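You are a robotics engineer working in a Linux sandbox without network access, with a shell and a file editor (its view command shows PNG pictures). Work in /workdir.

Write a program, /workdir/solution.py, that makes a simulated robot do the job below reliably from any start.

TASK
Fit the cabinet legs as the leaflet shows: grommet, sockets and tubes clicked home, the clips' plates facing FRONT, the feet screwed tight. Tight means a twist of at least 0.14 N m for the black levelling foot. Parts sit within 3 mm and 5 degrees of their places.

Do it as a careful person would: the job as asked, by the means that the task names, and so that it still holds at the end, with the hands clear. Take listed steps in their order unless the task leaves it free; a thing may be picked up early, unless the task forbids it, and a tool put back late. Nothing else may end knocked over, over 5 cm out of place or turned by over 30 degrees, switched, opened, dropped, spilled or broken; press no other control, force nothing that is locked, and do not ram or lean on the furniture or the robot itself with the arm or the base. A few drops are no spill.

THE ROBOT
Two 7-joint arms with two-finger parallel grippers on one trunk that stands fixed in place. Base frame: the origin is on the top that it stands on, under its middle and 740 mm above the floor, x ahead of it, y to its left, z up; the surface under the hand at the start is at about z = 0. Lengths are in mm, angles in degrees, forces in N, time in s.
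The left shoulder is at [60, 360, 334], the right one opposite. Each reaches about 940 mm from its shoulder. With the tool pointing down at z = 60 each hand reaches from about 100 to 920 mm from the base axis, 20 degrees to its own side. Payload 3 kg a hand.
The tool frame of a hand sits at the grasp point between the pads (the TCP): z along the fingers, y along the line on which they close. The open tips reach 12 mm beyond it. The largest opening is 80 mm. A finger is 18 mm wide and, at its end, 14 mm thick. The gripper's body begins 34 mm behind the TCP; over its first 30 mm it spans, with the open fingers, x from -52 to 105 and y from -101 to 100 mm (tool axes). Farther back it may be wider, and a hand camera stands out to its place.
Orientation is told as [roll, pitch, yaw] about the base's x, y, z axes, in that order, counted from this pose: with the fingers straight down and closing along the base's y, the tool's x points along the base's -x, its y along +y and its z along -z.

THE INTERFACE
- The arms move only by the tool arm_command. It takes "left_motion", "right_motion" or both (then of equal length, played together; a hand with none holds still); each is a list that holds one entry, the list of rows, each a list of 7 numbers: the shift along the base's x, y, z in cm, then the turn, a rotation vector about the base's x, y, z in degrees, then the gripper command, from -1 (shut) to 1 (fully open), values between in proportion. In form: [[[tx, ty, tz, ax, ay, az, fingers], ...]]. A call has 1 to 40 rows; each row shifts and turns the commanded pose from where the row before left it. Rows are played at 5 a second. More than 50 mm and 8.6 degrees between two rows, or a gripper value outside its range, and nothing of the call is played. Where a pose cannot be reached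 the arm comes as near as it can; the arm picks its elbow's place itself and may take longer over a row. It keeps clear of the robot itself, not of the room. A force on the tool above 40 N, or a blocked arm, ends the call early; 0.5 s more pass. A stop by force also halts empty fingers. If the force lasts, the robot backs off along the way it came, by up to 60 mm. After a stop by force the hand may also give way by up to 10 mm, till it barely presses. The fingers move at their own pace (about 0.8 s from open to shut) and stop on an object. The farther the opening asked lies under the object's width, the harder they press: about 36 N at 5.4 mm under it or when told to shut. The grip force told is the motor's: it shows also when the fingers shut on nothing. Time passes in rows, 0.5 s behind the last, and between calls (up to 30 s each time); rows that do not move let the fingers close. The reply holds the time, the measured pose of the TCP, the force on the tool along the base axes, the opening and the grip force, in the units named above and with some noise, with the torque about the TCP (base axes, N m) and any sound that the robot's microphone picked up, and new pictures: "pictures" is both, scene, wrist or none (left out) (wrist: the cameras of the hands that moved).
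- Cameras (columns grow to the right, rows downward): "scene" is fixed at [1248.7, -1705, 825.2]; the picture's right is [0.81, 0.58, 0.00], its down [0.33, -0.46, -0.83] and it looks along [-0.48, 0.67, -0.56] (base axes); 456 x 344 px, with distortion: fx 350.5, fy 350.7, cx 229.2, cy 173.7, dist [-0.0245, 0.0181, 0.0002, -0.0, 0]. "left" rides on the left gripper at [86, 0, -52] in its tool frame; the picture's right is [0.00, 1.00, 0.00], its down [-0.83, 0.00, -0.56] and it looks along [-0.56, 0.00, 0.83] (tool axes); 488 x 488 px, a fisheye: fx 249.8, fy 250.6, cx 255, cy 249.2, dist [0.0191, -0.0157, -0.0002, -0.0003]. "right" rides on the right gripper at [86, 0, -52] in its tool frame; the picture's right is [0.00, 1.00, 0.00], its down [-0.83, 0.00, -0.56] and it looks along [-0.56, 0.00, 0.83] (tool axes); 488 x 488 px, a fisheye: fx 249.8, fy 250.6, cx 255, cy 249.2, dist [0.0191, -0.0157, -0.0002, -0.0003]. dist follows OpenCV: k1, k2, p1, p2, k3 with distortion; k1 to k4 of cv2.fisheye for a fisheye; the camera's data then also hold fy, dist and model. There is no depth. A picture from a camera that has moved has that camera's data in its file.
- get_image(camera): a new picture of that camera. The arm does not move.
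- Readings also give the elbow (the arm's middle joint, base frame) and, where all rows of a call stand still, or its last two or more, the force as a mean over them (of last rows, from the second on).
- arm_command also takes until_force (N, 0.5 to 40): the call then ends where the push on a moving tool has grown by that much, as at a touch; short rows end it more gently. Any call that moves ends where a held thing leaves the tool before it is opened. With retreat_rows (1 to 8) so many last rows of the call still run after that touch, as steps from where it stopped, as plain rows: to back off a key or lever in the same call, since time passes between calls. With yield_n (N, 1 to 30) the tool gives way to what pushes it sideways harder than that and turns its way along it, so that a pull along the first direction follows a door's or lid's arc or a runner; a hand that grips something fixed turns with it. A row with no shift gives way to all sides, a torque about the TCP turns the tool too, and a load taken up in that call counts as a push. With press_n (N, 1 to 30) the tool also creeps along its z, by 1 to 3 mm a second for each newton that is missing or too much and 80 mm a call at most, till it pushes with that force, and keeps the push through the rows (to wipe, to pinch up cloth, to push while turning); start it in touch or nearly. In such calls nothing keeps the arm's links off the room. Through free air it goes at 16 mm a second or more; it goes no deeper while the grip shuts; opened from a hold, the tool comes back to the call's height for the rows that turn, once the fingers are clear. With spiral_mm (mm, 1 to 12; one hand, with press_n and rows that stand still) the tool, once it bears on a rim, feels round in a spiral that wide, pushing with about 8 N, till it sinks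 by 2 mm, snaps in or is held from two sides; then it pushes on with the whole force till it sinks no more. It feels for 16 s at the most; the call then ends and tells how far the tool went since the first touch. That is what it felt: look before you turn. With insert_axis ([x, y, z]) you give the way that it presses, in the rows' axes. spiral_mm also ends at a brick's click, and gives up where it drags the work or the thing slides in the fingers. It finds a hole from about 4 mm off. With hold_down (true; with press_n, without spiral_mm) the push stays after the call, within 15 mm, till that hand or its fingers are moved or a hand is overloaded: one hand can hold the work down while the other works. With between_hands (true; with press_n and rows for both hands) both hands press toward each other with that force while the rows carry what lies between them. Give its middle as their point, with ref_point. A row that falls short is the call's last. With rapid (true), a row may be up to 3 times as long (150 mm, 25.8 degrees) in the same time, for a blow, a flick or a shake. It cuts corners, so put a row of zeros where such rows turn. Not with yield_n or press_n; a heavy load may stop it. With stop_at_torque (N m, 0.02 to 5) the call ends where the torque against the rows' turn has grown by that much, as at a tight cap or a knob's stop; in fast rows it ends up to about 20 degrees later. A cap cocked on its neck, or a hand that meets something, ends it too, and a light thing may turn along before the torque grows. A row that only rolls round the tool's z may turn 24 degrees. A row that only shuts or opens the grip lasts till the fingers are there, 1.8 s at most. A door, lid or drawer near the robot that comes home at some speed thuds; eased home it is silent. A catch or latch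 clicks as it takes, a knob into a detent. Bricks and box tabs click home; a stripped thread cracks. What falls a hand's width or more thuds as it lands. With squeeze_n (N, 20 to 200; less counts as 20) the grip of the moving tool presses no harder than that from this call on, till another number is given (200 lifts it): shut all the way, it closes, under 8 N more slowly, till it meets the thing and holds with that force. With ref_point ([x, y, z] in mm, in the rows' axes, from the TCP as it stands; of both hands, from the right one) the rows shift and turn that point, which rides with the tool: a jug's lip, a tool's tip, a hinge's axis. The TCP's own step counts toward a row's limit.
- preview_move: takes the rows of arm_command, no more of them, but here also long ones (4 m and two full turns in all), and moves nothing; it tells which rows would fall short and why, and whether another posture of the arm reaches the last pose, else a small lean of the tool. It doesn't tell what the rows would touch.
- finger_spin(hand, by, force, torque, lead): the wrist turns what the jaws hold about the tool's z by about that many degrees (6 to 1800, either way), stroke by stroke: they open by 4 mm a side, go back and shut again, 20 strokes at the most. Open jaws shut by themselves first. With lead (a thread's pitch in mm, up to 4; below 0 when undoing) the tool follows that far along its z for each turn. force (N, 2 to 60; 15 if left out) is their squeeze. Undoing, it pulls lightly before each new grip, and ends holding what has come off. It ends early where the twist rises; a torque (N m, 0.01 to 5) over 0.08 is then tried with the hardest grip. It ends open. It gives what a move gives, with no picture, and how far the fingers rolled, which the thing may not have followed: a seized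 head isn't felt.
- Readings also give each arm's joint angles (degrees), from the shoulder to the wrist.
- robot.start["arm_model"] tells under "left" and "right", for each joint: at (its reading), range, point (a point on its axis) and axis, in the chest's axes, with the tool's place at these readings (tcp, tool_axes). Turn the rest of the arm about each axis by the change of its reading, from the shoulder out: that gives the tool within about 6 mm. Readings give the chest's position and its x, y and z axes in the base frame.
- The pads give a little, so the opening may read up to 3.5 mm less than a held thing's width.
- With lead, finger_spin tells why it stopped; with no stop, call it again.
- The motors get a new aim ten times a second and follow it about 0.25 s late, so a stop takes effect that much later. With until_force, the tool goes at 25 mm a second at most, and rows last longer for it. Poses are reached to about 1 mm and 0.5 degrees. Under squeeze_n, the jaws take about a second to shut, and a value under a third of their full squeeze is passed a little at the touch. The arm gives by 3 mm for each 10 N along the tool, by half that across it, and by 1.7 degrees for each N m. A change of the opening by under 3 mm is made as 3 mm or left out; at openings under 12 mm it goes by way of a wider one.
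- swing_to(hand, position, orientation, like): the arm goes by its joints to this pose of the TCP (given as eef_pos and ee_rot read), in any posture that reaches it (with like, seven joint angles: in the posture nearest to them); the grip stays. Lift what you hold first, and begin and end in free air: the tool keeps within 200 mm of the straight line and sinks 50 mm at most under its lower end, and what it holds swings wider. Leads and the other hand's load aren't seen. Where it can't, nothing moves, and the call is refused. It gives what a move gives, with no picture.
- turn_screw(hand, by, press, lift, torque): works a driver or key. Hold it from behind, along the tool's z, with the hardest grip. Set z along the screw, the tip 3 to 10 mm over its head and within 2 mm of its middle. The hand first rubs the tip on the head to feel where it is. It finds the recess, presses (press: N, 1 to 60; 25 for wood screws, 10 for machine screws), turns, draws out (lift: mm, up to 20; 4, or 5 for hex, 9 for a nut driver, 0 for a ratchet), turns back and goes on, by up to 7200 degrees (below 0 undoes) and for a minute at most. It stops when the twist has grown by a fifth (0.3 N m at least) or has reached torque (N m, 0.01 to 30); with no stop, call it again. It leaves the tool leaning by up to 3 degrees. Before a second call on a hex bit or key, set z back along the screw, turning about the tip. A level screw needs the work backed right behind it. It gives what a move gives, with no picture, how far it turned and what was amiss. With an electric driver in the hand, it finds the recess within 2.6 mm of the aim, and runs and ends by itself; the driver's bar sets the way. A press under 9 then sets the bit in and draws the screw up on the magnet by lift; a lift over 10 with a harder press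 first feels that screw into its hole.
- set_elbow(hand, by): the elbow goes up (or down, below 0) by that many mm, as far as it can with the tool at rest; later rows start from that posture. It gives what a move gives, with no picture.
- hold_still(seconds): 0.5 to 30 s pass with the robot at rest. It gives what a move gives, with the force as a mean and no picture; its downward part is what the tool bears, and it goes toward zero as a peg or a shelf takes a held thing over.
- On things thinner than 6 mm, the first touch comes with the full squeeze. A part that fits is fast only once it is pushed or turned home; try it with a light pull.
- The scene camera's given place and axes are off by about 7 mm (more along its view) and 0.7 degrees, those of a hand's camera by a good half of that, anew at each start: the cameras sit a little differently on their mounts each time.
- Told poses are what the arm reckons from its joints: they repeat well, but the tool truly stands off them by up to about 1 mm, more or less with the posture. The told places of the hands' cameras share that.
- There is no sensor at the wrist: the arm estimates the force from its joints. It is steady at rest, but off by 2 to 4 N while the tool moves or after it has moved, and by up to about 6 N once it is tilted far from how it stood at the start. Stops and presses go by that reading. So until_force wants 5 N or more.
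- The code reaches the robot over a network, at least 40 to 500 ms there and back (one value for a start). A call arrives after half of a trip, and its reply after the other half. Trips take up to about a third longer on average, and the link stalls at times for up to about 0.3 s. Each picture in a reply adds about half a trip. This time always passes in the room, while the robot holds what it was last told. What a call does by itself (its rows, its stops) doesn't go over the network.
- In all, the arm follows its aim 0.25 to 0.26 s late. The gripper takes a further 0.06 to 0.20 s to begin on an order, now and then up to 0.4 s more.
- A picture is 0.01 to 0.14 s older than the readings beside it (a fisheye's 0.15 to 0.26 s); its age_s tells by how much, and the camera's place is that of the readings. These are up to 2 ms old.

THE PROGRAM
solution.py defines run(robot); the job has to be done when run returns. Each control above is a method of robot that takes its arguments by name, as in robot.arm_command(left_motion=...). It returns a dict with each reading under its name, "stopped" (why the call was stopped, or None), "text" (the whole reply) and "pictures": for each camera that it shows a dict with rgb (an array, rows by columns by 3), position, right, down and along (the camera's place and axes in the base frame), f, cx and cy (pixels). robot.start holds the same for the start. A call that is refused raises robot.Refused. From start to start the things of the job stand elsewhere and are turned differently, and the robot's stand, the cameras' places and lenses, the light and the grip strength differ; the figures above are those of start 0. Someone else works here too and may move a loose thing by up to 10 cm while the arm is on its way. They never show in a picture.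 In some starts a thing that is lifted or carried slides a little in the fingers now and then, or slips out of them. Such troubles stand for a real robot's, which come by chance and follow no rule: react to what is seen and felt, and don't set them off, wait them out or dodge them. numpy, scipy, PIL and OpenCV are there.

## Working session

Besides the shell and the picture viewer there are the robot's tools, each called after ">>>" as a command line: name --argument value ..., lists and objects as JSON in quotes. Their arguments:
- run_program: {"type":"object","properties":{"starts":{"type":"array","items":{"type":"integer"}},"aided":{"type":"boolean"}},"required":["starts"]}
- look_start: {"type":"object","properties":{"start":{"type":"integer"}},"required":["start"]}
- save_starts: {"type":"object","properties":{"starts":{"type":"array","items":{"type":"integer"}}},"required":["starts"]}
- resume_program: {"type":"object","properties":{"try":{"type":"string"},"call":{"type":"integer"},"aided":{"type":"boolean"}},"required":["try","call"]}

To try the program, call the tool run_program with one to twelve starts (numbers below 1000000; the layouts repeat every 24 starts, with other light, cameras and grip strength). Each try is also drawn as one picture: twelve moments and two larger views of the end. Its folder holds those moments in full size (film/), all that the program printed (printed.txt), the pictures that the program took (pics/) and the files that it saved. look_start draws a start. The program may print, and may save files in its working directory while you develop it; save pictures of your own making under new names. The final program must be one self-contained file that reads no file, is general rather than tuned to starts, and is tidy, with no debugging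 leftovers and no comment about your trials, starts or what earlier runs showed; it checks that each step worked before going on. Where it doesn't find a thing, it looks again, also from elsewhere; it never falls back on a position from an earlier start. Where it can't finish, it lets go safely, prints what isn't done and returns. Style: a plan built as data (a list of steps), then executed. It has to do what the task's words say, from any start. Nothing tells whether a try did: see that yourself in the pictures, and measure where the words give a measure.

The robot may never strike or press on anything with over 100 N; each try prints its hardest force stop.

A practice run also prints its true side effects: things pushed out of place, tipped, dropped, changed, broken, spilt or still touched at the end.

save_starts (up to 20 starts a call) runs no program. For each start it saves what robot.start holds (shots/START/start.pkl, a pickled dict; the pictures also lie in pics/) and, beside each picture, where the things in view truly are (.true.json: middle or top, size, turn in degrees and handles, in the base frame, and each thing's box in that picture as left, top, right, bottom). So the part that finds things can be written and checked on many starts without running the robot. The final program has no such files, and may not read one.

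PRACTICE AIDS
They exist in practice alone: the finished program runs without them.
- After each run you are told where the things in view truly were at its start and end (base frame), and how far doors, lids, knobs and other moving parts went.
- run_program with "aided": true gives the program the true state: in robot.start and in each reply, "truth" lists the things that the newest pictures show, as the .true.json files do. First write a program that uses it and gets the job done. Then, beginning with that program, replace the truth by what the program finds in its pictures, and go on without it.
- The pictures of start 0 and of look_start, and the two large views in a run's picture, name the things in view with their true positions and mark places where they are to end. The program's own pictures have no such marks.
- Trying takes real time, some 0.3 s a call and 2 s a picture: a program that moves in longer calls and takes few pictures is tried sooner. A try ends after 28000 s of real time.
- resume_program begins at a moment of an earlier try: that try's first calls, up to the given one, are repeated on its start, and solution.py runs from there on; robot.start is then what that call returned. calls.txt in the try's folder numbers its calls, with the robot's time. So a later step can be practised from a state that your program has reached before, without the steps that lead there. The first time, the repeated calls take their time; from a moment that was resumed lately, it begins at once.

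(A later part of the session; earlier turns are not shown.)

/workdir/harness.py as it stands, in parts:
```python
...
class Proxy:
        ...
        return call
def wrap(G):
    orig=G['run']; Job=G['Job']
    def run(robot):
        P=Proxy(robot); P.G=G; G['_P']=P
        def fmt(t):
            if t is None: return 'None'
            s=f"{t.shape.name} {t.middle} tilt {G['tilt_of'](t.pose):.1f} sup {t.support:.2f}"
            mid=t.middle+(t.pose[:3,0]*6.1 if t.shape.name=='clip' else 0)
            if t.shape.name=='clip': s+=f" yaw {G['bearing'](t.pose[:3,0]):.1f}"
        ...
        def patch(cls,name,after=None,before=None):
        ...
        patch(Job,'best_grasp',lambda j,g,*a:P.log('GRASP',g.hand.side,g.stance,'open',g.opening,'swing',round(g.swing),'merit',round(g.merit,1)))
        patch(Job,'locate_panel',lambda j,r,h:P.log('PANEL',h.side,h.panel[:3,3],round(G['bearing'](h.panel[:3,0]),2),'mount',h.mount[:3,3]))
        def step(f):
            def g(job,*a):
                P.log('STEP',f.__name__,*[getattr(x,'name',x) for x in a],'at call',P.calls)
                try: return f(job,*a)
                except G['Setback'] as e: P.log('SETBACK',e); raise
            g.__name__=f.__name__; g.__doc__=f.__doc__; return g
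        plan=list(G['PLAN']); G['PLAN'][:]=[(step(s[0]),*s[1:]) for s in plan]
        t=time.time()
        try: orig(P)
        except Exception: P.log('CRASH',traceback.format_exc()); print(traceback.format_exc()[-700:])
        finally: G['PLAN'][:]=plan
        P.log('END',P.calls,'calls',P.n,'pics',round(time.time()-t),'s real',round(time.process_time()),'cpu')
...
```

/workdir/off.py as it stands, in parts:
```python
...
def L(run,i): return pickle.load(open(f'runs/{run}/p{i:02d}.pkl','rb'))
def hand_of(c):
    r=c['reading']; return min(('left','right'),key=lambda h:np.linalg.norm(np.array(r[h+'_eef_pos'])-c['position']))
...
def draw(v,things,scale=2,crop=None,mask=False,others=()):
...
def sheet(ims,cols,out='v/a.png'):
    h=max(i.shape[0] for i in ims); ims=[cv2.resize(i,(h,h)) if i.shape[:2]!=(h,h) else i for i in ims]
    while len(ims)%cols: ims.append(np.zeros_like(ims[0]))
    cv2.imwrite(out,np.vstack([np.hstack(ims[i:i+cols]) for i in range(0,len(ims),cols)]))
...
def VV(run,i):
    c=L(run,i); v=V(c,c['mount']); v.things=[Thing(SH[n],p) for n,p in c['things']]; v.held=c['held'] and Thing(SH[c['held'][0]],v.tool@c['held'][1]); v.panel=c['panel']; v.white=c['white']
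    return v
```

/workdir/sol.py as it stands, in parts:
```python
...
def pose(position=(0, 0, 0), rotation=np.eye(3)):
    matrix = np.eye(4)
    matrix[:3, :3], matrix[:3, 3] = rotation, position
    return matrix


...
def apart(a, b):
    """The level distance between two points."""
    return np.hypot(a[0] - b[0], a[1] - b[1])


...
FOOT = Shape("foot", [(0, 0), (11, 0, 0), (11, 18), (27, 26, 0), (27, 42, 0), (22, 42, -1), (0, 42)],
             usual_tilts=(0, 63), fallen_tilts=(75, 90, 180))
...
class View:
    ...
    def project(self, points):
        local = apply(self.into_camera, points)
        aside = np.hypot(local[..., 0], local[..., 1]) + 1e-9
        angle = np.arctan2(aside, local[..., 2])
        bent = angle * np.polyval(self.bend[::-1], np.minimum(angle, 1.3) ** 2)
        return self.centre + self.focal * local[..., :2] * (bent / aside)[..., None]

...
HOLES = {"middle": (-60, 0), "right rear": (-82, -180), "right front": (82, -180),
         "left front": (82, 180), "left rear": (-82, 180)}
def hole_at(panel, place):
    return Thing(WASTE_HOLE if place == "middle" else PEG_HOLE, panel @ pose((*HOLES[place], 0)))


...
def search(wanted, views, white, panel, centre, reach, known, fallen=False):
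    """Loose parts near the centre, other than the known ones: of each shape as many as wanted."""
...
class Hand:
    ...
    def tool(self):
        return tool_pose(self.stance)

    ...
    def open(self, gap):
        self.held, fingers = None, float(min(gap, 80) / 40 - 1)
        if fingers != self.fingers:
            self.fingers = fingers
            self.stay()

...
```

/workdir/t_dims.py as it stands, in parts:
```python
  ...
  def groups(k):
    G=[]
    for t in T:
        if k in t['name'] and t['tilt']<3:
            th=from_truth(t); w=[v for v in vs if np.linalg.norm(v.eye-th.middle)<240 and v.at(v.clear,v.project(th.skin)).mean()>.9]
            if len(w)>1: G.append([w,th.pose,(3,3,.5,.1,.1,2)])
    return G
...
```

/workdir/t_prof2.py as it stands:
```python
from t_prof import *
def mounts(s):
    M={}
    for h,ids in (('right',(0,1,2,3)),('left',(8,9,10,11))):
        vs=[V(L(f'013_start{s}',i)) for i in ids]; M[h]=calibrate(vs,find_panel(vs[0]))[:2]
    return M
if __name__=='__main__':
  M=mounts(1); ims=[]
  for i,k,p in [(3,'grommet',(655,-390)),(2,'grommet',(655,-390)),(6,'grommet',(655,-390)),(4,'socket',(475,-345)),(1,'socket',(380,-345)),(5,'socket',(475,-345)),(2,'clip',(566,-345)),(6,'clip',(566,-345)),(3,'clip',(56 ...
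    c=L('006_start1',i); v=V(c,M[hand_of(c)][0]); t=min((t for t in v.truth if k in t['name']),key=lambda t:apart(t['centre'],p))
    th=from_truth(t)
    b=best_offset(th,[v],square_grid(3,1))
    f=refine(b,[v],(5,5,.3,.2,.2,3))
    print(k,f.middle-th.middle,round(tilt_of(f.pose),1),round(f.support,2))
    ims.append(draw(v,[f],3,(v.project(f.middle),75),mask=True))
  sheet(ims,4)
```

```bash
cd /workdir && for r in 009 010 011 012; do echo == $r; cut -c1-230 runs/${r}_start2/printed.txt | tail -45; done
```

```text
== 009
9 go 114.3 l [450.1, 314.8, 180.3] [0.3, 0.2, 0.0] F [-0.4, 0.4, 0.3] M [0.02, -0.08, -0.07] gap 36.0 36.8 q [-35, -14, 45, 156, 17, 36, -6]  
10 go 118.3 l [562.4, -169.7, 168.7] [0.2, -0.1, -0.3] F [-0.1, -0.4, 0.5] M [-0.02, -0.04, 0.02] gap 36.0 36.9 q [18, 51, 41, 78, -35, 64, 63]  
11 go 119.9 l [562.2, -170.4, 140.8] [0.1, -0.2, 0.2] F [0.6, -1.0, 1.4] M [0.27, 0.16, 0.25] gap 36.0 36.6 q [19, 53, 39, 79, -35, 61, 64]  
12 pic 2 [([561.0, -170.0, 109.0], 90.0, 1)]
13 go 123.9 l [562.0, -171.0, 109.0] [-0.3, 0.3, 0.2] F [0.4, -0.8, 2.6] M [0.22, 0.21, 0.48] gap 36.0 36.9 q [19, 56, 39, 78, -37, 59, 65] the force on the tool changed by as much as was asked 
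14 pic 3 [([561.0, -171.0, 77.0], 90.0, 1)]
15 rows {'press_n': 25, 'spiral_mm': 5} 141.8 l [566.4, -170.2, 108.4] [-0.1, -0.3, 0.3] F [1.1, 0.7, 5.0] M [0.06, -0.17, 0.03] gap 36.0 37.2 q [20, 55, 37, 78, -36, 58, 64]  ['the left tool went since the first touch: [4.1, 0.7,
16 pic 4 [([563.0, -171.0, 77.0], 91.0, 3)]
17 rows {} 144.3 l [566.5, -170.1, 108.5] [-0.1, -0.3, 0.3] F [-0.3, 0.0, 0.9] M [0.03, -0.05, 0.07] gap 69.8 0.1 q [20, 55, 37, 78, -36, 58, 64]  
18 go 146.3 l [559.9, -169.8, 197.2] [-0.1, 0.3, -0.2] F [-0.7, -1.6, 0.2] M [0.2, -0.14, -0.19] gap 69.8 0.0 q [18, 48, 40, 78, -31, 65, 62]  
19 pic 5 [([562.0, -170.0, 77.0], 91.0, 1)]
20 go 150.7 l [500.4, 300.1, 249.7] [-0.1, 0.3, -0.1] F [-0.5, -1.0, 0.1] M [0.25, -0.29, 0.09] gap 69.8 0.0 q [-32, -14, 39, 144, 12, 48, -2]  
21 go 153.3 r [566.0, -295.4, 119.6] [0.2, 0.2, 0.3] F [-1.5, 1.2, 2.1] M [-0.26, -0.11, 0.19] gap 79.9 0.1 q [16, 15, -8, 135, 5, 30, 4]  
22 go 155.1 r [566.0, -295.4, 60.4] [-0.2, -0.1, -0.2] F [0.7, 1.5, -1.2] M [-0.33, 0.02, 0.02] gap 79.9 0.0 q [15, 24, -7, 134, 7, 22, 3]  
23 pic 6 [([566.0, -295.0, 17.0], 90.0, 0)]
24 go 157.8 r [560.2, -294.1, 26.9] [-0.2, -0.2, -0.2] F [0.3, 1.5, 1.7] M [-0.23, 0.09, 0.11] gap 79.9 0.1 q [14, 28, -5, 134, 8, 18, 2]  
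25 rows {} 160.2 r [559.7, -294.5, 27.3] [-0.2, -0.2, -0.2] F [-0.6, 1.5, 1.7] M [-0.25, 0.01, -0.01] gap 44.6 37.0 q [14, 28, -5, 134, 8, 18, 2]  
26 pic 7 [([566.0, -294.0, 17.0], 90.0, 0)]
27 go 162.9 r [565.7, -294.3, 159.0] [0.2, -0.1, -0.1] F [0.0, 0.0, 0.9] M [-0.03, 0.01, -0.03] gap 44.6 36.6 q [16, 10, -8, 136, 3, 35, 5]  
28 go 165.1 r [561.8, -170.9, 149.9] [0.1, -0.1, 0.3] F [0.5, 1.5, 0.0] M [-0.27, 0.0, -0.01] gap 44.6 36.7 q [24, 14, -3, 130, 2, 36, 19]  
29 pic 8 [([569.0, -171.0, 140.0], 90.0, 0)]
30 go 169.6 r [562.0, -170.7, 108.8] [0.1, -0.1, 0.3] F [-0.2, 1.5, -0.3] M [-0.29, 0.05, -0.02] gap 44.6 36.9 q [24, 19, -3, 130, 2, 30, 19] the force on the tool changed by as much as was asked 
31 pic 9 [([569.0, -171.0, 99.0], 90.0, 0)]
32 go 171.7 r [562.1, -170.8, 111.0] [-0.2, 0.3, -0.2] F [0.4, 0.5, -2.1] M [-0.23, 0.06, -0.09] gap 44.6 36.7 q [24, 19, -3, 130, 2, 31, 20]  
33 rows {} 173.1 r [562.0, -170.8, 110.9] [-0.2, 0.3, -0.2] F [0.4, 0.6, -1.9] M [-0.24, 0.06, -0.09] gap 51.8 0.0 q [24, 19, -3, 130, 2, 31, 20]  
34 pic 10 [([568.0, -171.0, 63.0], 90.0, 1)]
35 go 175.4 r [562.2, -170.1, 170.0] [0.1, -0.1, -0.2] F [-2.0, 2.1, 0.8] M [-0.28, -0.12, -0.1] gap 51.8 0.1 q [24, 12, -3, 130, 1, 38, 20]  
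36 pic 11 [([568.0, -171.0, 63.0], 90.0, 1)]
37 go 179.0 r [500.3, -449.8, 250.0] [0.0, 0.1, 0.3] F [0.5, 2.2, 0.7] M [-0.3, 0.27, 0.0] gap 79.6 0.1 q [6, -11, -18, 143, -4, 47, -8]  
38 go 181.0 l [528.0, 322.0, 135.1] [-0.1, 0.0, -0.2] F [0.4, -1.7, 2.1] M [0.11, 0.12, 0.03] gap 79.9 0.0 q [-34, 9, 37, 143, -11, 30, 12]  
39 go 182.8 l [527.5, 321.7, 74.7] [0.0, 0.2, 0.4] F [0.5, -0.4, 2.0] M [0.14, -0.08, -0.02] gap 79.9 0.1 q [-28, 20, 28, 142, -24, 23, 23]  
40 pic 12 [([528.0, 322.0, 30.0], -124.0, 0)]
41 go 185.5 l [528.0, 322.2, 43.9] [0.0, 0.1, -0.1] F [0.0, -0.7, 2.0] M [0.29, -0.03, 0.09] gap 79.9 0.2 q [-25, 25, 25, 140, -31, 20, 27]  
42 rows {} 187.7 l [528.0, 322.4, 44.2] [0.2, -0.2, -0.1] F [0.2, -1.3, 1.7] M [0.39, -0.04, 0.11] gap 52.9 36.7 q [-25, 25, 24, 140, -32, 20, 28]  
43 pic 13 [([528.0, 322.0, 30.0], -124.0, 0)]
44 go 190.4 l [528.3, 321.4, 190.2] [-0.1, -0.1, -0.1] F [0.2, -0.3, -1.1] M [0.28, -0.04, -0.08] gap 52.9 36.6 q [-36, 0, 41, 142, 0, 38, 4]  
45 go 194.4 l [562.4, -170.3, 189.4] [0.1, 0.1, 0.0] F [0.2, 0.3, 0.2] M [0.21, -0.05, 0.21] gap 52.9 37.1 q [20, 48, 38, 78, -30, 64, 61]  
46 go 196.0 l [562.4, -169.7, 165.4] [0.1, 0.1, 0.0] F [-0.3, 0.0, 0.6] M [0.37, -0.01, 0.33] gap 52.9 37.1 q [20, 49, 37, 79, -31, 62, 62]  
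47 pic 14 [([562.0, -170.0, 151.0], -124.0, 0)]
48 go 199.1 l [562.6, -169.8, 145.1] [0.0, 0.1, 0.0] F [-0.5, -0.9, 1.5] M [0.16, 0.08, 0.16] gap 52.9 37.2 q [20, 51, 37, 79, -33, 61, 63] the force on the tool changed by as much as was asked 
49 pic 15 [([562.0, -170.0, 131.0], -124.0, 0)]
50 rows {'press_n': 8, 'spiral_mm': 4} 217.0 l [562.5, -170.3, 144.3] [-0.4, -0.8, 0.2] F [2.3, -1.1, 7.4] M [0.43, -0.45, 0.15] gap 52.9 37.6 q [21, 50, 35, 80, -32, 59, 63]  ['the left tool went since the first touch: [-0.6, -0.
51 pic 16 [([562.0, -170.0, 130.0], -123.0, 0)]
52 finger_spin{'by': 360, 'lead': 3, 'torque': 0.2} 236.9 l [560.5, -169.6, 142.5] [0.1, 0.6, -179.8] F [0.6, 0.6, 1.3] M [0.12, 0.08, -0.06] gap 67.0 0.0 q [15, 54, 45, 80, -41, 62, -113]  ['fingers rolled: 360.0', 'strokes: 3']
53 pic 17 [([561.0, -170.0, 129.0], -121.0, 0)]
== 010
20 rows {} 137.7 l [563.2, -171.3, 106.6] [0.2, 0.0, 0.0] F [-7.5, 7.9, 30.5] M [0.41, 0.22, 0.17] gap 36.0 37.0 q [19, 56, 38, 78, -37, 59, 64]  
21 rows {} 140.2 l [562.8, -171.0, 106.6] [0.0, -0.3, 0.0] F [0.3, -0.1, 1.1] M [0.12, 0.06, 0.07] gap 69.8 0.1 q [19, 56, 38, 79, -37, 58, 65]  
22 go 142.2 l [561.3, -168.5, 184.6] [0.1, 0.4, 0.0] F [-0.9, -0.2, 0.1] M [0.0, -0.09, -0.11] gap 69.8 0.1 q [18, 49, 40, 78, -32, 65, 62]  
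23 pic 3 [([562.0, -171.0, 75.0], 90.0, 1)]
24 go 146.5 l [500.4, 300.0, 248.6] [-0.1, 0.4, 0.0] F [-0.8, -1.7, 1.7] M [0.13, -0.22, -0.04] gap 69.8 0.0 q [-36, -15, 44, 144, 14, 48, -3]  
25 go 149.1 r [566.3, -295.4, 120.4] [-0.1, -0.1, 0.0] F [-1.8, 1.6, 0.0] M [-0.26, -0.24, 0.06] gap 79.9 0.1 q [16, 15, -8, 136, 4, 30, 4]  
26 go 150.9 r [565.4, -295.1, 59.8] [0.2, 0.2, 0.0] F [-0.5, 3.7, 0.8] M [-0.45, -0.05, 0.24] gap 79.9 0.1 q [14, 24, -6, 134, 7, 22, 2]  
27 pic 4 [([566.0, -295.0, 17.0], 90.0, 0)]
28 go 153.7 r [560.5, -295.5, 26.7] [-0.1, -0.1, 0.0] F [0.4, 2.1, 1.1] M [-0.25, 0.1, 0.27] gap 79.9 0.1 q [14, 28, -5, 134, 8, 18, 2]  
29 rows {} 156.0 r [560.0, -295.0, 26.9] [-0.2, -0.1, 0.0] F [0.7, 0.1, 0.4] M [-0.05, 0.05, 0.2] gap 44.6 36.7 q [14, 28, -5, 134, 8, 18, 2]  
30 pic 5 [([566.0, -295.0, 17.0], 90.0, 0)]
31 go 158.7 r [565.9, -295.3, 160.1] [-0.1, -0.1, 0.0] F [-0.1, 0.8, -1.1] M [-0.02, 0.19, -0.2] gap 44.6 36.8 q [16, 9, -9, 135, 2, 35, 6]  
32 go 160.9 r [561.9, -169.8, 150.1] [0.4, -0.1, -0.1] F [-1.6, -1.2, -2.3] M [-0.08, -0.16, 0.09] gap 44.6 36.8 q [24, 14, -3, 130, 2, 36, 19]  
33 pic 6 [([568.0, -170.0, 140.0], 90.0, 1)]
34 go 165.6 r [562.3, -169.9, 107.4] [-0.1, 0.1, -0.1] F [2.6, 1.1, -1.1] M [-0.27, 0.39, 0.07] gap 44.6 37.4 q [24, 20, -3, 130, 2, 30, 20] the force on the tool changed by as much as was asked 
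35 pic 7 [([568.0, -170.0, 97.0], 90.0, 4)]
36 go 169.0 r [561.8, -170.0, 85.2] [-0.1, 0.1, -0.1] F [0.1, -0.5, 2.3] M [-0.07, 0.2, 0.11] gap 44.6 36.9 q [24, 23, -3, 130, 2, 28, 19] the force on the tool changed by as much as was asked 
37 pic 8 [([568.0, -170.0, 75.0], 90.0, 4)]
38 go 170.8 r [561.6, -170.0, 85.2] [-0.1, 0.0, -0.1] F [0.2, 1.4, 1.1] M [-0.21, 0.11, 0.01] gap 44.6 37.0 q [24, 23, -3, 130, 2, 28, 19] the force on the tool changed by as much as was asked 
39 pic 9 [([568.0, -170.0, 75.0], 90.0, 4)]
40 go 173.0 r [561.6, -169.8, 87.4] [0.0, 0.0, 0.4] F [1.2, 0.8, -0.8] M [-0.13, 0.27, -0.07] gap 44.6 36.7 q [24, 22, -3, 130, 2, 28, 19]  
41 rows {} 174.4 r [561.0, -168.9, 87.3] [0.0, 0.0, 0.4] F [-0.3, 0.5, -0.3] M [-0.1, 0.1, -0.03] gap 51.8 0.0 q [24, 22, -3, 130, 2, 28, 19]  
42 pic 10 [([567.0, -170.0, 63.0], 92.0, 0)]
43 go 176.9 r [562.0, -170.9, 170.1] [0.0, -0.1, -0.1] F [-1.0, 1.5, -1.3] M [-0.05, 0.1, -0.16] gap 51.8 0.1 q [24, 12, -3, 130, 1, 38, 20]  
44 pic 11 [([567.0, -170.0, 63.0], 92.0, 0)]
45 go 180.4 r [500.2, -449.9, 250.5] [0.0, -0.1, -0.1] F [1.1, -0.3, 0.3] M [-0.02, 0.27, 0.09] gap 79.6 0.0 q [6, -11, -18, 143, -4, 47, -8]  
46 go 182.4 l [527.2, 322.1, 135.1] [-0.1, -0.1, -0.1] F [0.1, -1.2, 2.0] M [0.32, -0.08, 0.09] gap 79.9 0.0 q [-39, 10, 42, 143, -13, 30, 14]  
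47 go 184.2 l [528.2, 321.9, 74.5] [-0.1, -0.1, -0.1] F [1.3, -1.5, 0.5] M [0.25, 0.14, 0.21] gap 79.9 0.1 q [-33, 21, 33, 142, -29, 23, 25]  
48 pic 12 [([528.0, 322.0, 30.0], -124.0, 0)]
49 go 186.9 l [528.7, 322.0, 44.3] [0.2, 0.2, -0.1] F [-0.1, -1.3, 1.3] M [0.37, -0.16, 0.34] gap 79.9 0.1 q [-28, 26, 27, 140, -35, 21, 30]  
50 rows {} 189.1 l [528.7, 322.1, 44.4] [0.2, 0.2, -0.1] F [-0.1, -1.3, 1.5] M [0.38, -0.16, 0.34] gap 52.9 36.9 q [-28, 26, 27, 140, -35, 21, 30]  
51 pic 13 [([528.0, 322.0, 30.0], -124.0, 0)]
52 go 191.8 l [528.1, 321.6, 189.9] [0.1, -0.2, 0.3] F [-1.0, -0.1, 0.7] M [0.02, -0.29, -0.13] gap 52.9 36.9 q [-41, 0, 46, 143, 0, 38, 5]  
53 go 195.8 l [561.8, -170.0, 190.0] [0.0, 0.1, -0.1] F [-0.8, 0.2, 0.0] M [0.32, 0.03, 0.13] gap 52.9 37.4 q [18, 48, 40, 78, -32, 65, 62]  
54 go 197.4 l [562.5, -170.2, 164.9] [0.0, 0.1, -0.1] F [0.1, -0.7, -0.1] M [0.18, 0.07, 0.05] gap 52.9 37.0 q [18, 51, 40, 78, -34, 63, 63]  
55 go 200.1 l [562.3, -170.2, 143.7] [0.1, 0.1, -0.1] F [-0.4, -1.0, 0.7] M [0.24, -0.06, 0.04] gap 52.9 36.9 q [19, 52, 39, 79, -35, 61, 63] the force on the tool changed by as much as was asked 
56 pic 14 [([561.0, -170.0, 129.0], -124.0, 0)]
57 finger_spin{'by': 360, 'lead': 3, 'torque': 0.2} 219.6 l [561.4, -169.5, 140.7] [0.8, 0.2, -180.0] F [-0.1, -0.1, 1.6] M [0.05, 0.06, 0.08] gap 67.0 0.1 q [14, 55, 46, 80, -42, 62, -113]  ['fingers rolled: 360.0', 'strokes: 3']
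58 pic 15 [([561.0, -170.0, 126.0], -124.0, 0)]
59 finger_spin{'by': 360, 'lead': 3, 'torque': 0.2} 248.2 l [561.0, -169.5, 137.5] [1.2, 0.5, 179.7] F [-1.4, -0.9, 0.9] M [0.09, -0.22, -0.12] gap 67.0 0.1 q [18, 52, 39, 81, -35, 58, -116]  ['fingers rolled: 360.0', 'strokes: 3'
60 pic 16 [([561.0, -170.0, 124.0], -124.0, 1)]
61 finger_spin{'by': 360, 'lead': 3, 'torque': 0.2} 276.8 l [560.3, -167.9, 135.4] [1.2, -0.1, -180.0] F [0.6, -0.7, 1.4] M [0.16, 0.02, 0.16] gap 67.0 0.1 q [20, 51, 36, 81, -31, 57, -118]  ['fingers rolled: 360.0', 'strokes: 3']
62 pic 17 [([561.0, -168.0, 121.0], -124.0, 1)]
63 finger_spin{'by': 360, 'lead': 3, 'torque': 0.2} 311.1 l [560.9, -168.1, 135.2] [1.1, -0.1, -179.7] F [0.9, -0.6, 0.8] M [0.26, 0.06, 0.11] gap 67.0 0.0 q [21, 50, 34, 81, -30, 57, -118]  ['fingers rolled: 360.0', 'strokes: 3']
64 pic 18 [([561.0, -169.0, 121.0], -123.0, 1)]
== 011
right_contact_force: [0.1, -0.5, 0.0]
right_mean force: [0.03, -0.55, -0.02]
right_moment: [0.01, 0.16, 0.08]
right_finger_gap: 79.6
right_grasp_force: 0.1
right_joint angles: [6.4, -10.8, -17.9, 143.4, -4.5, 46.9, -8.0]
right_elbow: [80.0, -382.9, 658.9]
left joints allow a turn about the tool's z of: [130.0, -230.0]
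chest position: [0.2, 0.1, 333.9]
chest axes: [[1.0, 0.0, 0.0], [0.0, 1.0, 0.0], [0.0, 0.0, 1.0]]
3 rows {'press_n': 3} 254.5 l [560.8, -169.9, 136.8] [0.0, 0.0, -164.8] F [-1.4, -1.2, 1.5] M [0.02, 0.06, 0.03] gap 54.0 36.9 q [21, 51, 36, 80, -32, 59, -102]  
       [('clip', [567.0, -170.0, 63.0], 90.0, 0), ('foot', [561.0, -170.0, 123.0], -139.0, 0), ('socket', [561.0, -170.0, 36.0], 89.0, 0), ('tube', [561.0, -170.0, 75.0], 89.0, 0)]
4 rows {'press_n': 3} 255.9 l [560.9, -169.7, 136.7] [0.1, 0.0, 179.9] F [-0.6, -1.6, 1.5] M [0.2, 0.01, 0.28] gap 54.0 36.8 q [19, 52, 38, 80, -34, 60, -117]  
       [('clip', [567.0, -170.0, 63.0], 90.0, 0), ('foot', [561.0, -170.0, 123.0], -154.0, 0), ('socket', [561.0, -170.0, 36.0], 89.0, 0), ('tube', [561.0, -170.0, 75.0], 88.0, 0)]
5 rows {'press_n': 3} 257.4 l [561.0, -169.7, 136.5] [0.0, 0.0, 165.4] F [-0.7, -0.1, 2.7] M [0.16, -0.06, 0.04] gap 54.0 37.4 q [18, 53, 40, 79, -36, 61, -130]  
       [('clip', [567.0, -170.0, 63.0], 90.0, 0), ('foot', [561.0, -170.0, 123.0], -168.0, 0), ('socket', [561.0, -170.0, 36.0], 89.0, 0), ('tube', [561.0, -170.0, 75.0], 88.0, 0)]
6 rows {'press_n': 25} 258.8 l [561.7, -171.2, 136.1] [-0.4, -0.1, 150.0] F [-5.5, 5.1, 25.4] M [0.3, 0.07, 0.02] gap 53.6 36.7 q [17, 54, 42, 78, -38, 62, -145]  
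       [('clip', [567.0, -170.0, 63.0], 90.0, 1), ('foot', [562.0, -172.0, 123.0], 176.0, 1), ('socket', [561.0, -171.0, 36.0], 89.0, 1), ('tube', [562.0, -171.0, 75.0], 88.0, 1)]
7 rows {'press_n': 25} 260.2 l [561.8, -171.4, 135.9] [-0.3, 0.2, 135.2] F [-5.3, 4.4, 25.2] M [0.37, 0.04, 0.08] gap 53.6 36.9 q [16, 55, 44, 78, -40, 62, -158]  
       [('clip', [567.0, -170.0, 63.0], 90.0, 1), ('foot', [562.0, -172.0, 123.0], 161.0, 1), ('socket', [561.0, -171.0, 36.0], 89.0, 1), ('tube', [562.0, -171.0, 75.0], 88.0, 1)]
8 rows {'press_n': 25} 261.6 l [561.8, -171.6, 136.0] [-0.4, 0.2, 120.3] F [-4.8, 4.0, 25.0] M [0.14, 0.13, -0.07] gap 53.6 36.8 q [15, 56, 46, 78, -42, 63, -173]  
       [('clip', [567.0, -171.0, 63.0], 90.0, 1), ('foot', [562.0, -172.0, 123.0], 147.0, 1), ('socket', [561.0, -171.0, 36.0], 89.0, 1), ('tube', [562.0, -171.0, 75.0], 88.0, 1)]
9 rows {'press_n': 25} 263.1 l [561.8, -171.5, 135.8] [-0.2, 0.4, 105.2] F [-3.4, 3.6, 24.4] M [0.09, 0.15, 0.03] gap 53.6 37.6 q [14, 57, 48, 78, -44, 63, -187]  
       [('clip', [567.0, -171.0, 63.0], 90.0, 1), ('foot', [562.0, -172.0, 122.0], 131.0, 1), ('socket', [561.0, -171.0, 36.0], 89.0, 1), ('tube', [561.0, -171.0, 75.0], 88.0, 1)]
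10 rows {'press_n': 25} 264.5 l [561.6, -171.6, 135.7] [-0.2, 0.3, 90.2] F [-2.7, 4.2, 25.1] M [0.12, 0.19, -0.05] gap 53.6 36.5 q [13, 58, 50, 78, -46, 64, -202]  
       [('clip', [567.0, -171.0, 63.0], 90.0, 1), ('foot', [561.0, -172.0, 122.0], 117.0, 1), ('socket', [561.0, -171.0, 36.0], 89.0, 1), ('tube', [561.0, -172.0, 75.0], 88.0, 1)]
11 rows {'press_n': 25} 266.1 l [561.6, -171.2, 135.5] [-0.1, 0.1, 75.1] F [-2.2, 5.2, 24.4] M [0.31, 0.29, -0.01] gap 53.6 36.5 q [4, 73, 71, 76, -68, 77, -210]  
       [('clip', [567.0, -171.0, 63.0], 90.0, 1), ('foot', [561.0, -172.0, 122.0], 101.0, 1), ('socket', [561.0, -171.0, 36.0], 89.0, 1), ('tube', [561.0, -171.0, 75.0], 88.0, 1)]
12 rows {'press_n': 25} 267.1 l [561.5, -171.1, 135.4] [-0.1, 0.4, 74.3] F [-2.2, 4.8, 22.3] M [0.24, 0.19, 0.09] gap 53.6 36.9 q [2, 78, 77, 76, -75, 80, -210]  ['left hand out of reach, approached as far as the arm can: row 1 (r
       [('clip', [567.0, -170.0, 63.0], 90.0, 1), ('foot', [561.0, -172.0, 122.0], 101.0, 1), ('socket', [561.0, -171.0, 36.0], 89.0, 1), ('tube', [561.0, -171.0, 75.0], 88.0, 1)]
13 rows {'press_n': 25} 268.2 l [561.4, -171.1, 135.4] [-0.2, 0.5, 74.1] F [-1.9, 3.9, 22.6] M [0.25, 0.1, 0.12] gap 53.6 37.1 q [1, 84, 85, 76, -83, 86, -209]  ['left hand out of reach, approached as far as the arm can: row 1 (ro
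       [('clip', [567.0, -170.0, 63.0], 90.0, 0), ('foot', [561.0, -172.0, 122.0], 101.0, 1), ('socket', [561.0, -171.0, 36.0], 89.0, 0), ('tube', [561.0, -171.0, 75.0], 88.0, 1)]
14 rows {'press_n': 25} 269.2 l [561.4, -171.1, 135.4] [-0.2, 0.5, 74.1] F [-1.9, 3.9, 22.6] M [0.24, 0.1, 0.12] gap 53.6 37.1 q [1, 84, 85, 76, -83, 86, -209]  ['left hand out of reach, approached as far as the arm can: row 1 (ro
       [('clip', [567.0, -170.0, 63.0], 90.0, 0), ('foot', [561.0, -172.0, 122.0], 101.0, 1), ('socket', [561.0, -171.0, 36.0], 89.0, 0), ('tube', [561.0, -171.0, 75.0], 88.0, 1)]
15 rows {'press_n': 25} 270.2 l [561.4, -171.1, 135.3] [-0.2, 0.5, 74.1] F [-1.9, 3.8, 22.5] M [0.23, 0.1, 0.12] gap 53.6 37.0 q [1, 84, 85, 76, -83, 86, -209]  ['left hand out of reach, approached as far as the arm can: row 1 (ro
       [('clip', [567.0, -170.0, 63.0], 90.0, 0), ('foot', [561.0, -172.0, 122.0], 101.0, 1), ('socket', [561.0, -171.0, 36.0], 89.0, 0), ('tube', [561.0, -171.0, 75.0], 88.0, 1)]
16 rows {'press_n': 25} 271.3 l [561.5, -171.1, 135.3] [-0.2, 0.5, 74.2] F [-1.8, 3.8, 22.4] M [0.23, 0.09, 0.14] gap 53.6 36.8 q [1, 84, 85, 76, -83, 86, -209]  ['left hand out of reach, approached as far as the arm can: row 1 (r
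       [('clip', [567.0, -170.0, 63.0], 90.0, 0), ('foot', [561.0, -172.0, 122.0], 101.0, 1), ('socket', [561.0, -171.0, 36.0], 89.0, 0), ('tube', [561.0, -171.0, 75.0], 88.0, 1)]
17 rows {'press_n': 25} 272.3 l [561.5, -171.1, 135.3] [-0.2, 0.5, 74.2] F [-1.8, 3.8, 22.4] M [0.2, 0.08, 0.12] gap 53.6 36.9 q [1, 84, 85, 76, -83, 86, -209]  ['left hand out of reach, approached as far as the arm can: row 1 (ro
       [('clip', [567.0, -170.0, 63.0], 90.0, 0), ('foot', [561.0, -172.0, 122.0], 101.0, 1), ('socket', [561.0, -171.0, 36.0], 89.0, 0), ('tube', [561.0, -171.0, 75.0], 88.0, 1)]
18 rows {'press_n': 25} 273.3 l [561.5, -171.1, 135.3] [-0.2, 0.5, 74.2] F [-1.8, 3.7, 22.4] M [0.22, 0.09, 0.12] gap 53.6 37.0 q [1, 84, 85, 76, -83, 86, -209]  ['left hand out of reach, approached as far as the arm can: row 1 (r
       [('clip', [567.0, -170.0, 63.0], 90.0, 0), ('foot', [561.0, -172.0, 122.0], 101.0, 1), ('socket', [561.0, -171.0, 36.0], 89.0, 0), ('tube', [561.0, -171.0, 75.0], 88.0, 1)]
19 rows {'press_n': 25} 274.3 l [561.5, -171.1, 135.3] [-0.2, 0.5, 74.2] F [-1.8, 3.6, 22.5] M [0.21, 0.08, 0.14] gap 53.6 37.2 q [1, 84, 85, 76, -83, 86, -209]  ['left hand out of reach, approached as far as the arm can: row 1 (r
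       [('clip', [567.0, -170.0, 63.0], 90.0, 0), ('foot', [561.0, -172.0, 122.0], 101.0, 1), ('socket', [561.0, -171.0, 36.0], 89.0, 0), ('tube', [561.0, -171.0, 75.0], 88.0, 1)]
20 pic 0 [([561.0, -172.0, 122.0], 101.0, 1)]
== 012
grip 137.4 39.7 F [-0.9, 0.0, 1.7] Mz 0.21 {'clip': (63.0, 90.0), 'foot': (124.0, -124.0), 'socket': (36.0, 89.0), 'tube': (75.0, 89.0)}  []
5N 136.9 -10.5 F [-0.6, 1.1, 4.1] Mz -0.04 {'clip': (63.0, 90.0), 'foot': (123.0, -174.0), 'socket': (36.0, 89.0), 'tube': (75.0, 88.0)}  []
5N 136.5 -60.6 F [-2.3, 1.1, 4.9] Mz 0.1 {'clip': (63.0, 90.0), 'foot': (123.0, 136.0), 'socket': (36.0, 89.0), 'tube': (75.0, 88.0)}  []
5N 135.8 -110.6 F [-1.2, 1.0, 5.0] Mz 0.23 {'clip': (63.0, 90.0), 'foot': (122.0, 86.0), 'socket': (36.0, 89.0), 'tube': (75.0, 88.0)}  []
5N 135.4 -160.5 F [-0.9, 0.7, 6.8] Mz 0.07 {'clip': (63.0, 90.0), 'foot': (122.0, 36.0), 'socket': (36.0, 89.0), 'tube': (75.0, 88.0)}  []
wound 132.5 39.7 F [-0.7, -0.2, 1.4] Mz 0.22 {'clip': (63.0, 90.0), 'foot': (122.0, 36.0), 'socket': (36.0, 89.0), 'tube': (75.0, 88.0)}  []
25N 132.3 30.1 F [-4.1, 4.1, 18.2] Mz 0.16 {'clip': (63.0, 90.0), 'foot': (122.0, 26.0), 'socket': (36.0, 89.0), 'tube': (75.0, 88.0)}  []
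25N 132.1 19.7 F [-5.5, 6.7, 25.9] Mz 0.29 {'clip': (63.0, 90.0), 'foot': (121.0, 16.0), 'socket': (36.0, 88.0), 'tube': (75.0, 88.0)}  []
25N 132.0 10.0 F [-4.7, 5.2, 25.1] Mz 0.2 {'clip': (63.0, 90.0), 'foot': (121.0, 6.0), 'socket': (36.0, 88.0), 'tube': (75.0, 88.0)}  []
25N 131.8 -0.2 F [-3.7, 5.4, 23.9] Mz 0.08 {'clip': (63.0, 90.0), 'foot': (121.0, -4.0), 'socket': (36.0, 88.0), 'tube': (75.0, 88.0)}  []
25N 131.9 -10.0 F [-5.3, 3.8, 24.1] Mz -0.05 {'clip': (63.0, 90.0), 'foot': (121.0, -14.0), 'socket': (36.0, 88.0), 'tube': (75.0, 88.0)}  []
25N 131.8 -20.0 F [-4.3, 5.5, 24.6] Mz -0.04 {'clip': (63.0, 90.0), 'foot': (121.0, -24.0), 'socket': (36.0, 88.0), 'tube': (75.0, 88.0)}  []
25N 131.5 -30.1 F [-5.4, 6.0, 24.5] Mz 0.07 {'clip': (63.0, 90.0), 'foot': (121.0, -34.0), 'socket': (36.0, 88.0), 'tube': (75.0, 88.0)}  []
25N 131.4 -40.0 F [-2.9, 3.4, 25.5] Mz 0.3 {'clip': (63.0, 90.0), 'foot': (121.0, -44.0), 'socket': (36.0, 88.0), 'tube': (75.0, 88.0)}  []
25N 131.3 -50.2 F [-6.0, 3.1, 26.1] Mz 0.19 {'clip': (63.0, 90.0), 'foot': (121.0, -54.0), 'socket': (36.0, 88.0), 'tube': (75.0, 88.0)}  []
25N 131.2 -60.2 F [-6.6, 3.1, 26.1] Mz 0.14 {'clip': (63.0, 90.0), 'foot': (121.0, -64.0), 'socket': (36.0, 88.0), 'tube': (75.0, 88.0)}  []
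25N 131.2 -70.2 F [-4.8, 0.6, 23.6] Mz 0.03 {'clip': (63.0, 90.0), 'foot': (121.0, -74.0), 'socket': (36.0, 88.0), 'tube': (75.0, 88.0)}  []
25N 131.1 -80.2 F [-5.1, 1.9, 23.7] Mz 0.13 {'clip': (63.0, 90.0), 'foot': (121.0, -84.0), 'socket': (36.0, 88.0), 'tube': (75.0, 88.0)}  []
25N 131.0 -89.9 F [-5.6, 1.5, 22.6] Mz 0.06 {'clip': (63.0, 89.0), 'foot': (120.0, -94.0), 'socket': (36.0, 88.0), 'tube': (75.0, 88.0)}  []
25N 130.9 -99.8 F [-6.5, 4.7, 25.7] Mz 0.18 {'clip': (63.0, 89.0), 'foot': (120.0, -104.0), 'socket': (36.0, 88.0), 'tube': (75.0, 87.0)}  []
25N 130.7 -109.9 F [-4.4, 4.0, 24.0] Mz 0.25 {'clip': (63.0, 89.0), 'foot': (120.0, -114.0), 'socket': (36.0, 88.0), 'tube': (75.0, 87.0)}  []
25N 130.6 -119.7 F [-5.7, 4.0, 23.6] Mz 0.34 {'clip': (63.0, 89.0), 'foot': (120.0, -124.0), 'socket': (36.0, 87.0), 'tube': (75.0, 87.0)}  []
25N 130.5 -129.6 F [-6.3, 5.3, 23.8] Mz 0.36 {'clip': (63.0, 82.0), 'foot': (120.0, -134.0), 'socket': (36.0, 80.0), 'tube': (75.0, 80.0)}  []
25N 130.6 -139.5 F [-6.9, 5.6, 24.6] Mz 0.28 {'clip': (63.0, 72.0), 'foot': (120.0, -144.0), 'socket': (36.0, 71.0), 'tube': (75.0, 70.0)}  []
25N 130.6 -149.6 F [-5.7, 4.4, 26.6] Mz 0.25 {'clip': (63.0, 62.0), 'foot': (120.0, -154.0), 'socket': (36.0, 61.0), 'tube': (75.0, 60.0)}  []
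25N 130.6 -159.6 F [-5.3, 5.8, 24.8] Mz 0.34 {'clip': (63.0, 52.0), 'foot': (120.0, -164.0), 'socket': (36.0, 50.0), 'tube': (75.0, 50.0)}  []
1 pic 0 [([562.0, -171.0, 120.0], -164.0, 0)]
```

```bash
cd /workdir && cat runs/012_start2/solution.py | tail -60; ls pics v | head -40
```

```text
import sys; sys.path.insert(0,'/workdir')
from dev import *
def run(robot):
    d=Dev(robot)
    y0=10
    R,L='right','left'
    H=[562,y0-180]
    d.g[L]=0.8
    d.note=lambda hand,r,tag='':(setattr(d,'r',r),r)[1]
    def show(tag):
        T={t['name'].split()[-1]:t for t in d.r['truth'] if np.hypot(t['centre'][0]-H[0],t['centre'][1]-H[1])<25}
        print(tag,d.r['left_eef_pos'][2],d.r['left_ee_rot'][2],'F',d.r['left_contact_force'],'Mz',d.r['left_moment'][2],{k:(v['centre'][2],v['yaw']) for k,v in T.items()},d.r['stopped'] or '',[l for l in d.r['text'].split('\n') if 'heard' in l or 'reach' in l])
    def wind(a):
        d.grip(L,70); d.rows(L,[[0,0,0,0,0,a/12,d.g[L]]]*12); d.grip(L,0); show('wound')
    d.rows(L,[[0,0,0,0,0,20,0.8]]*11)
    d.go(L,[561,-170,137],[0,0,40])
    d.grip(L,0); show('grip')
    for i in range(4):
        d.rows(L,[[0,0,0,0,0,-10,-1]]*5,press_n=5); show('5N')
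    wind(200)
    for i in range(20):
        d.rows(L,[[0,0,0,0,0,-5,-1]]*2,press_n=25); show('25N')
    d.pic(L,'foot')
pics:

v:
a.png
b.png
c.png
```

```bash
cd /workdir && python3 - <<'E'
s=open('harness.py').read()
s=s.replace('''        def step(f):
            def g(job,*a):
                P.log('STEP',f.__name__,*[getattr(x,'name',x) for x in a],'at call',P.calls)
''','''        def step(f):
            def g(job,*a):
                P.log('STEP',f.__name__,*[getattr(x,'name',x) for x in a],'at call',P.calls)
                pickle.dump(dict(step=[f.__name__]+[getattr(x,'name',x) for x in a],**state_of(job)),open(f'state{P.calls}.pkl','wb'))
''')
s=s.replace('''        plan=list(G['PLAN']); G['PLAN'][:]=[(step(s[0]),*s[1:]) for s in plan]
''','''        plan=list(G['PLAN']); todo=plan
        if 'arm_model' not in robot.start or robot.start['time']>1:
            R=json.load(open('/workdir/resume.json')); S=pickle.load(open(f"/workdir/runs/{R['run']}/state{R['call']}.pkl",'rb')); P.calls=R['call']
            P.start=dict(pickle.load(open('/workdir/shots/0/start.pkl','rb')),**robot.start)
            if S.get('arm_model'): P.start['arm_model']=S['arm_model']
            names=[[s[0].__name__]+[getattr(x,'name',x) for x in s[1:]] for s in plan]
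            todo=plan[names.index(S['step']):][:R.get('steps',99)]
            patch(Job,'__init__',lambda j,r,*a:(G.__setitem__('_job',j),restore(j,S,G)))
        if os.path.exists('/workdir/exp.py'):
            G['_todo']=todo; exec(open('/workdir/exp.py').read(),G); todo=G['_todo']
        G['PLAN'][:]=[(step(s[0]),*s[1:]) for s in todo]
''')
s=s.replace('''def wrap(G):''','''def state_of(j):
    return dict(loose=[(t.shape.name,t.pose) for t in j.loose],fitted={(k[0].name,k[1]):t.pose for k,t in j.fitted.items()},panel=j.panel,busy=j.busy and j.busy.side,
        hands={h.side:(h.mount,h.panel,h.white,h.fingers) for h in j.hands},arm_model=j.hands[0].robot.start['arm_model'])
def restore(j,S,G):
    SH={n.lower():G[n] for n in ('GROMMET','SOCKET','TUBE','CLIP','FOOT')}; T=G['Thing']
    j.loose=[T(SH[n],p) for n,p in S['loose']]; j.fitted={(SH[n],pl):T(SH[n],p) for (n,pl),p in S['fitted'].items()}; j.panel=S['panel']
    for h in j.hands:
        h.mount,h.panel,h.white,h.fingers=S['hands'][h.side]
        if h.side==S['busy']: j.busy=h
def wrap(G):''')
open('harness.py','w').write(s)
E
cat > mkstate.py <<'E'
from off import *
import sys,re
run,call=sys.argv[1],int(sys.argv[2])
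log=open(f'runs/{run}/log.txt').read()
pics=[(int(a),int(b)) for a,b in re.findall(r'#(\d+) pic (\d+)',log)]
nxt=[p for c,p in pics if c>call][0]
hands={}
for c,p in pics:
    if p<=nxt:
        d=L(run,p); hands[hand_of(d)]=(d['mount'],d['panel'],d['white'],1.0)
d=L(run,nxt); panel=hands['left'][1]; loose=[]; fitted={}
for n,p in d['things']:
    pl=[k for k in HOLES if apart(hole_at(panel,k).pose[:3,3],p[:3,3])<5]
    if pl: fitted[n,pl[0]]=p
    else: loose.append((n,p))
step=re.search(r'STEP (\w+) (\w+) (.*) at call %d'%call,log).groups()
pickle.dump(dict(step=list(step),loose=loose,fitted=fitted,panel=panel,busy='right',hands=hands),open(f'runs/{run}/state{call}.pkl','wb'))
print(step,len(loose),list(fitted))
E
grep STEP runs/015_start2/log.txt | tail -6; python3 mkstate.py 015_start1 302; sed -n '300,304p' runs/015_start1/calls.txt | cut -c1-200
```

```text
STEP slip_on clip right front at call 236
STEP screw_in foot right rear at call 255
STEP screw_in foot right front at call 272
STEP screw_in foot left front at call 289
STEP screw_in foot left rear at call 306
STEP clear_hands at call 357
('screw_in', 'foot', 'right rear') 4 [('grommet', 'middle'), ('socket', 'left front'), ('socket', 'left rear'), ('socket', 'right front'), ('socket', 'right rear'), ('tube', 'right rear'), ('tube', 'right front'), ('tube', 'left front'), ('tube', 'left rear'), ('clip', 'left front'), ('clip', 'right front')]
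300 642.4 s arm_command
301 645.0 s arm_command
302 645.1 s get_image
303 649.9 s arm_command
304 654.3 s arm_command
```

```bash
cd /workdir && cat t_dims.py && python3 - <<'E'
from off import *
ims=[]
for i in (62,63,68,69,70,71):
    v=VV('015_start1',i)
    fs=[t for t in v.things if t.shape is FOOT]+([v.held] if v.held else [])
    f=min(fs,key=lambda t:np.linalg.norm(t.middle-v.tool[:3,3]))
    c=v.project(f.middle)
    ims.append(draw(v,[f],4,(c,70)))
sheet(ims,3)
E
```

```text
from t_prof2 import *
import sys
def fitdims(name,prof,groups,boxes=(),fixed=(),iters=5):
    prof=[list(p) for p in prof]
    for it in range(iters):
        S=Shape(name,[tuple(p) for p in prof],boxes=boxes)
        A={i:[np.eye(2)*2.,np.zeros(2),0,0] for i,p in enumerate(prof) if len(p)==3}; sup=[]
        for g in groups:
            vs,fr=g[0],g[2]
            f=refine(Thing(S,g[1]),vs,fr,windows=(3,2,1.5,1.5) if it==0 else (1.5,1.5)); g[1]=f.pose; sup.append(f.support)
            for v in vs:
                P,N,Sg=v.edges(f)
                if not len(P): continue
                W=3 if it<2 else 2
                fo,su=v.find_edges(P,N,Sg,W); px=v.project(P); mis=((fo-px)*N).sum(1)
                loc=apply(inverse(f.pose),P); r=np.hypot(loc[:,0],loc[:,1]); rad=unit(loc*(1,1,0))@f.pose[:3,:3].T
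                J=np.stack([((v.project(P+.1*d)-px)*N).sum(1)*10 for d in (rad,f.pose[:3,2])],1); w=su/(1+(mis/(0.4*W))**2)
                for i in A:
                    m=(abs(r-prof[i][0])<1e-3)&(abs(loc[:,2]-prof[i][1])<1e-3)
                    A[i][0]+=J[m].T@(J[m]*w[m,None]); A[i][1]+=J[m].T@(w[m]*mis[m]); A[i][2]+=m.sum(); A[i][3]+=(su*np.exp(-.5*(mis/.9)**2))[m].sum()
        for i in A:
            d=np.linalg.solve(A[i][0],A[i][1]); prof[i][0]+=d[0]; prof[i][1]+=d[1]*(i not in fixed)
    print(name,'support',np.mean(sup).round(2),[(round(float(prof[i][0]),1),round(float(prof[i][1]),1),int(A[i][2]),round(float(A[i][3]/max(1,A[i][2])),2)) for i in A])
if __name__=='__main__':
  M=mounts(1)
  vs=[V(c,M[hand_of(c)][0]) for c in (L('006_start1',i) for i in range(15))]
  T={(t['name'],tuple(t['centre'])):t for v in vs for t in v.truth}.values()
  def groups(k):
    G=[]
    for t in T:
        if k in t['name'] and t['tilt']<3:
            th=from_truth(t); w=[v for v in vs if np.linalg.norm(v.eye-th.middle)<240 and v.at(v.clear,v.project(th.skin)).mean()>.9]
            if len(w)>1: G.append([w,th.pose,(3,3,.5,.1,.1,2)])
    return G
  fitdims('grommet',[(18.5,0,1),(21.2,0,0),(21.2,12,0),(28,12,0),(28,15,0),(22.2,15,0),(22.2,26,0),(17.5,26,1)],groups('grommet'),fixed=(6,))
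  fitdims('socket',[(0,0),(7,0),(7,9),(31,9,0),(31,12,0),(22.5,13,0),(22.5,38,0),(20,38,1),(18.3,36,1),(18.3,13),(0,13)],groups('socket'),fixed=(6,))
  fitdims('tube',[(0,0),(18,0,0),(18,88,0),(13.7,88,1),(12.2,86.5,1),(12.2,60),(0,60)],groups('tube'),fixed=(2,))
  fitdims('clip',[(18.5,0,1),(22.5,0,0),(22.5,16,0),(19.5,16,1),(18.4,15,1)],groups('clip'),CLIP.boxes,fixed=(2,))
  fitdims('foot',[(0,0),(11,0,0),(11,18,0),(27,26,0),(27,42,0),(22,42,-1),(0,42)],groups('foot'),fixed=(5,))
```

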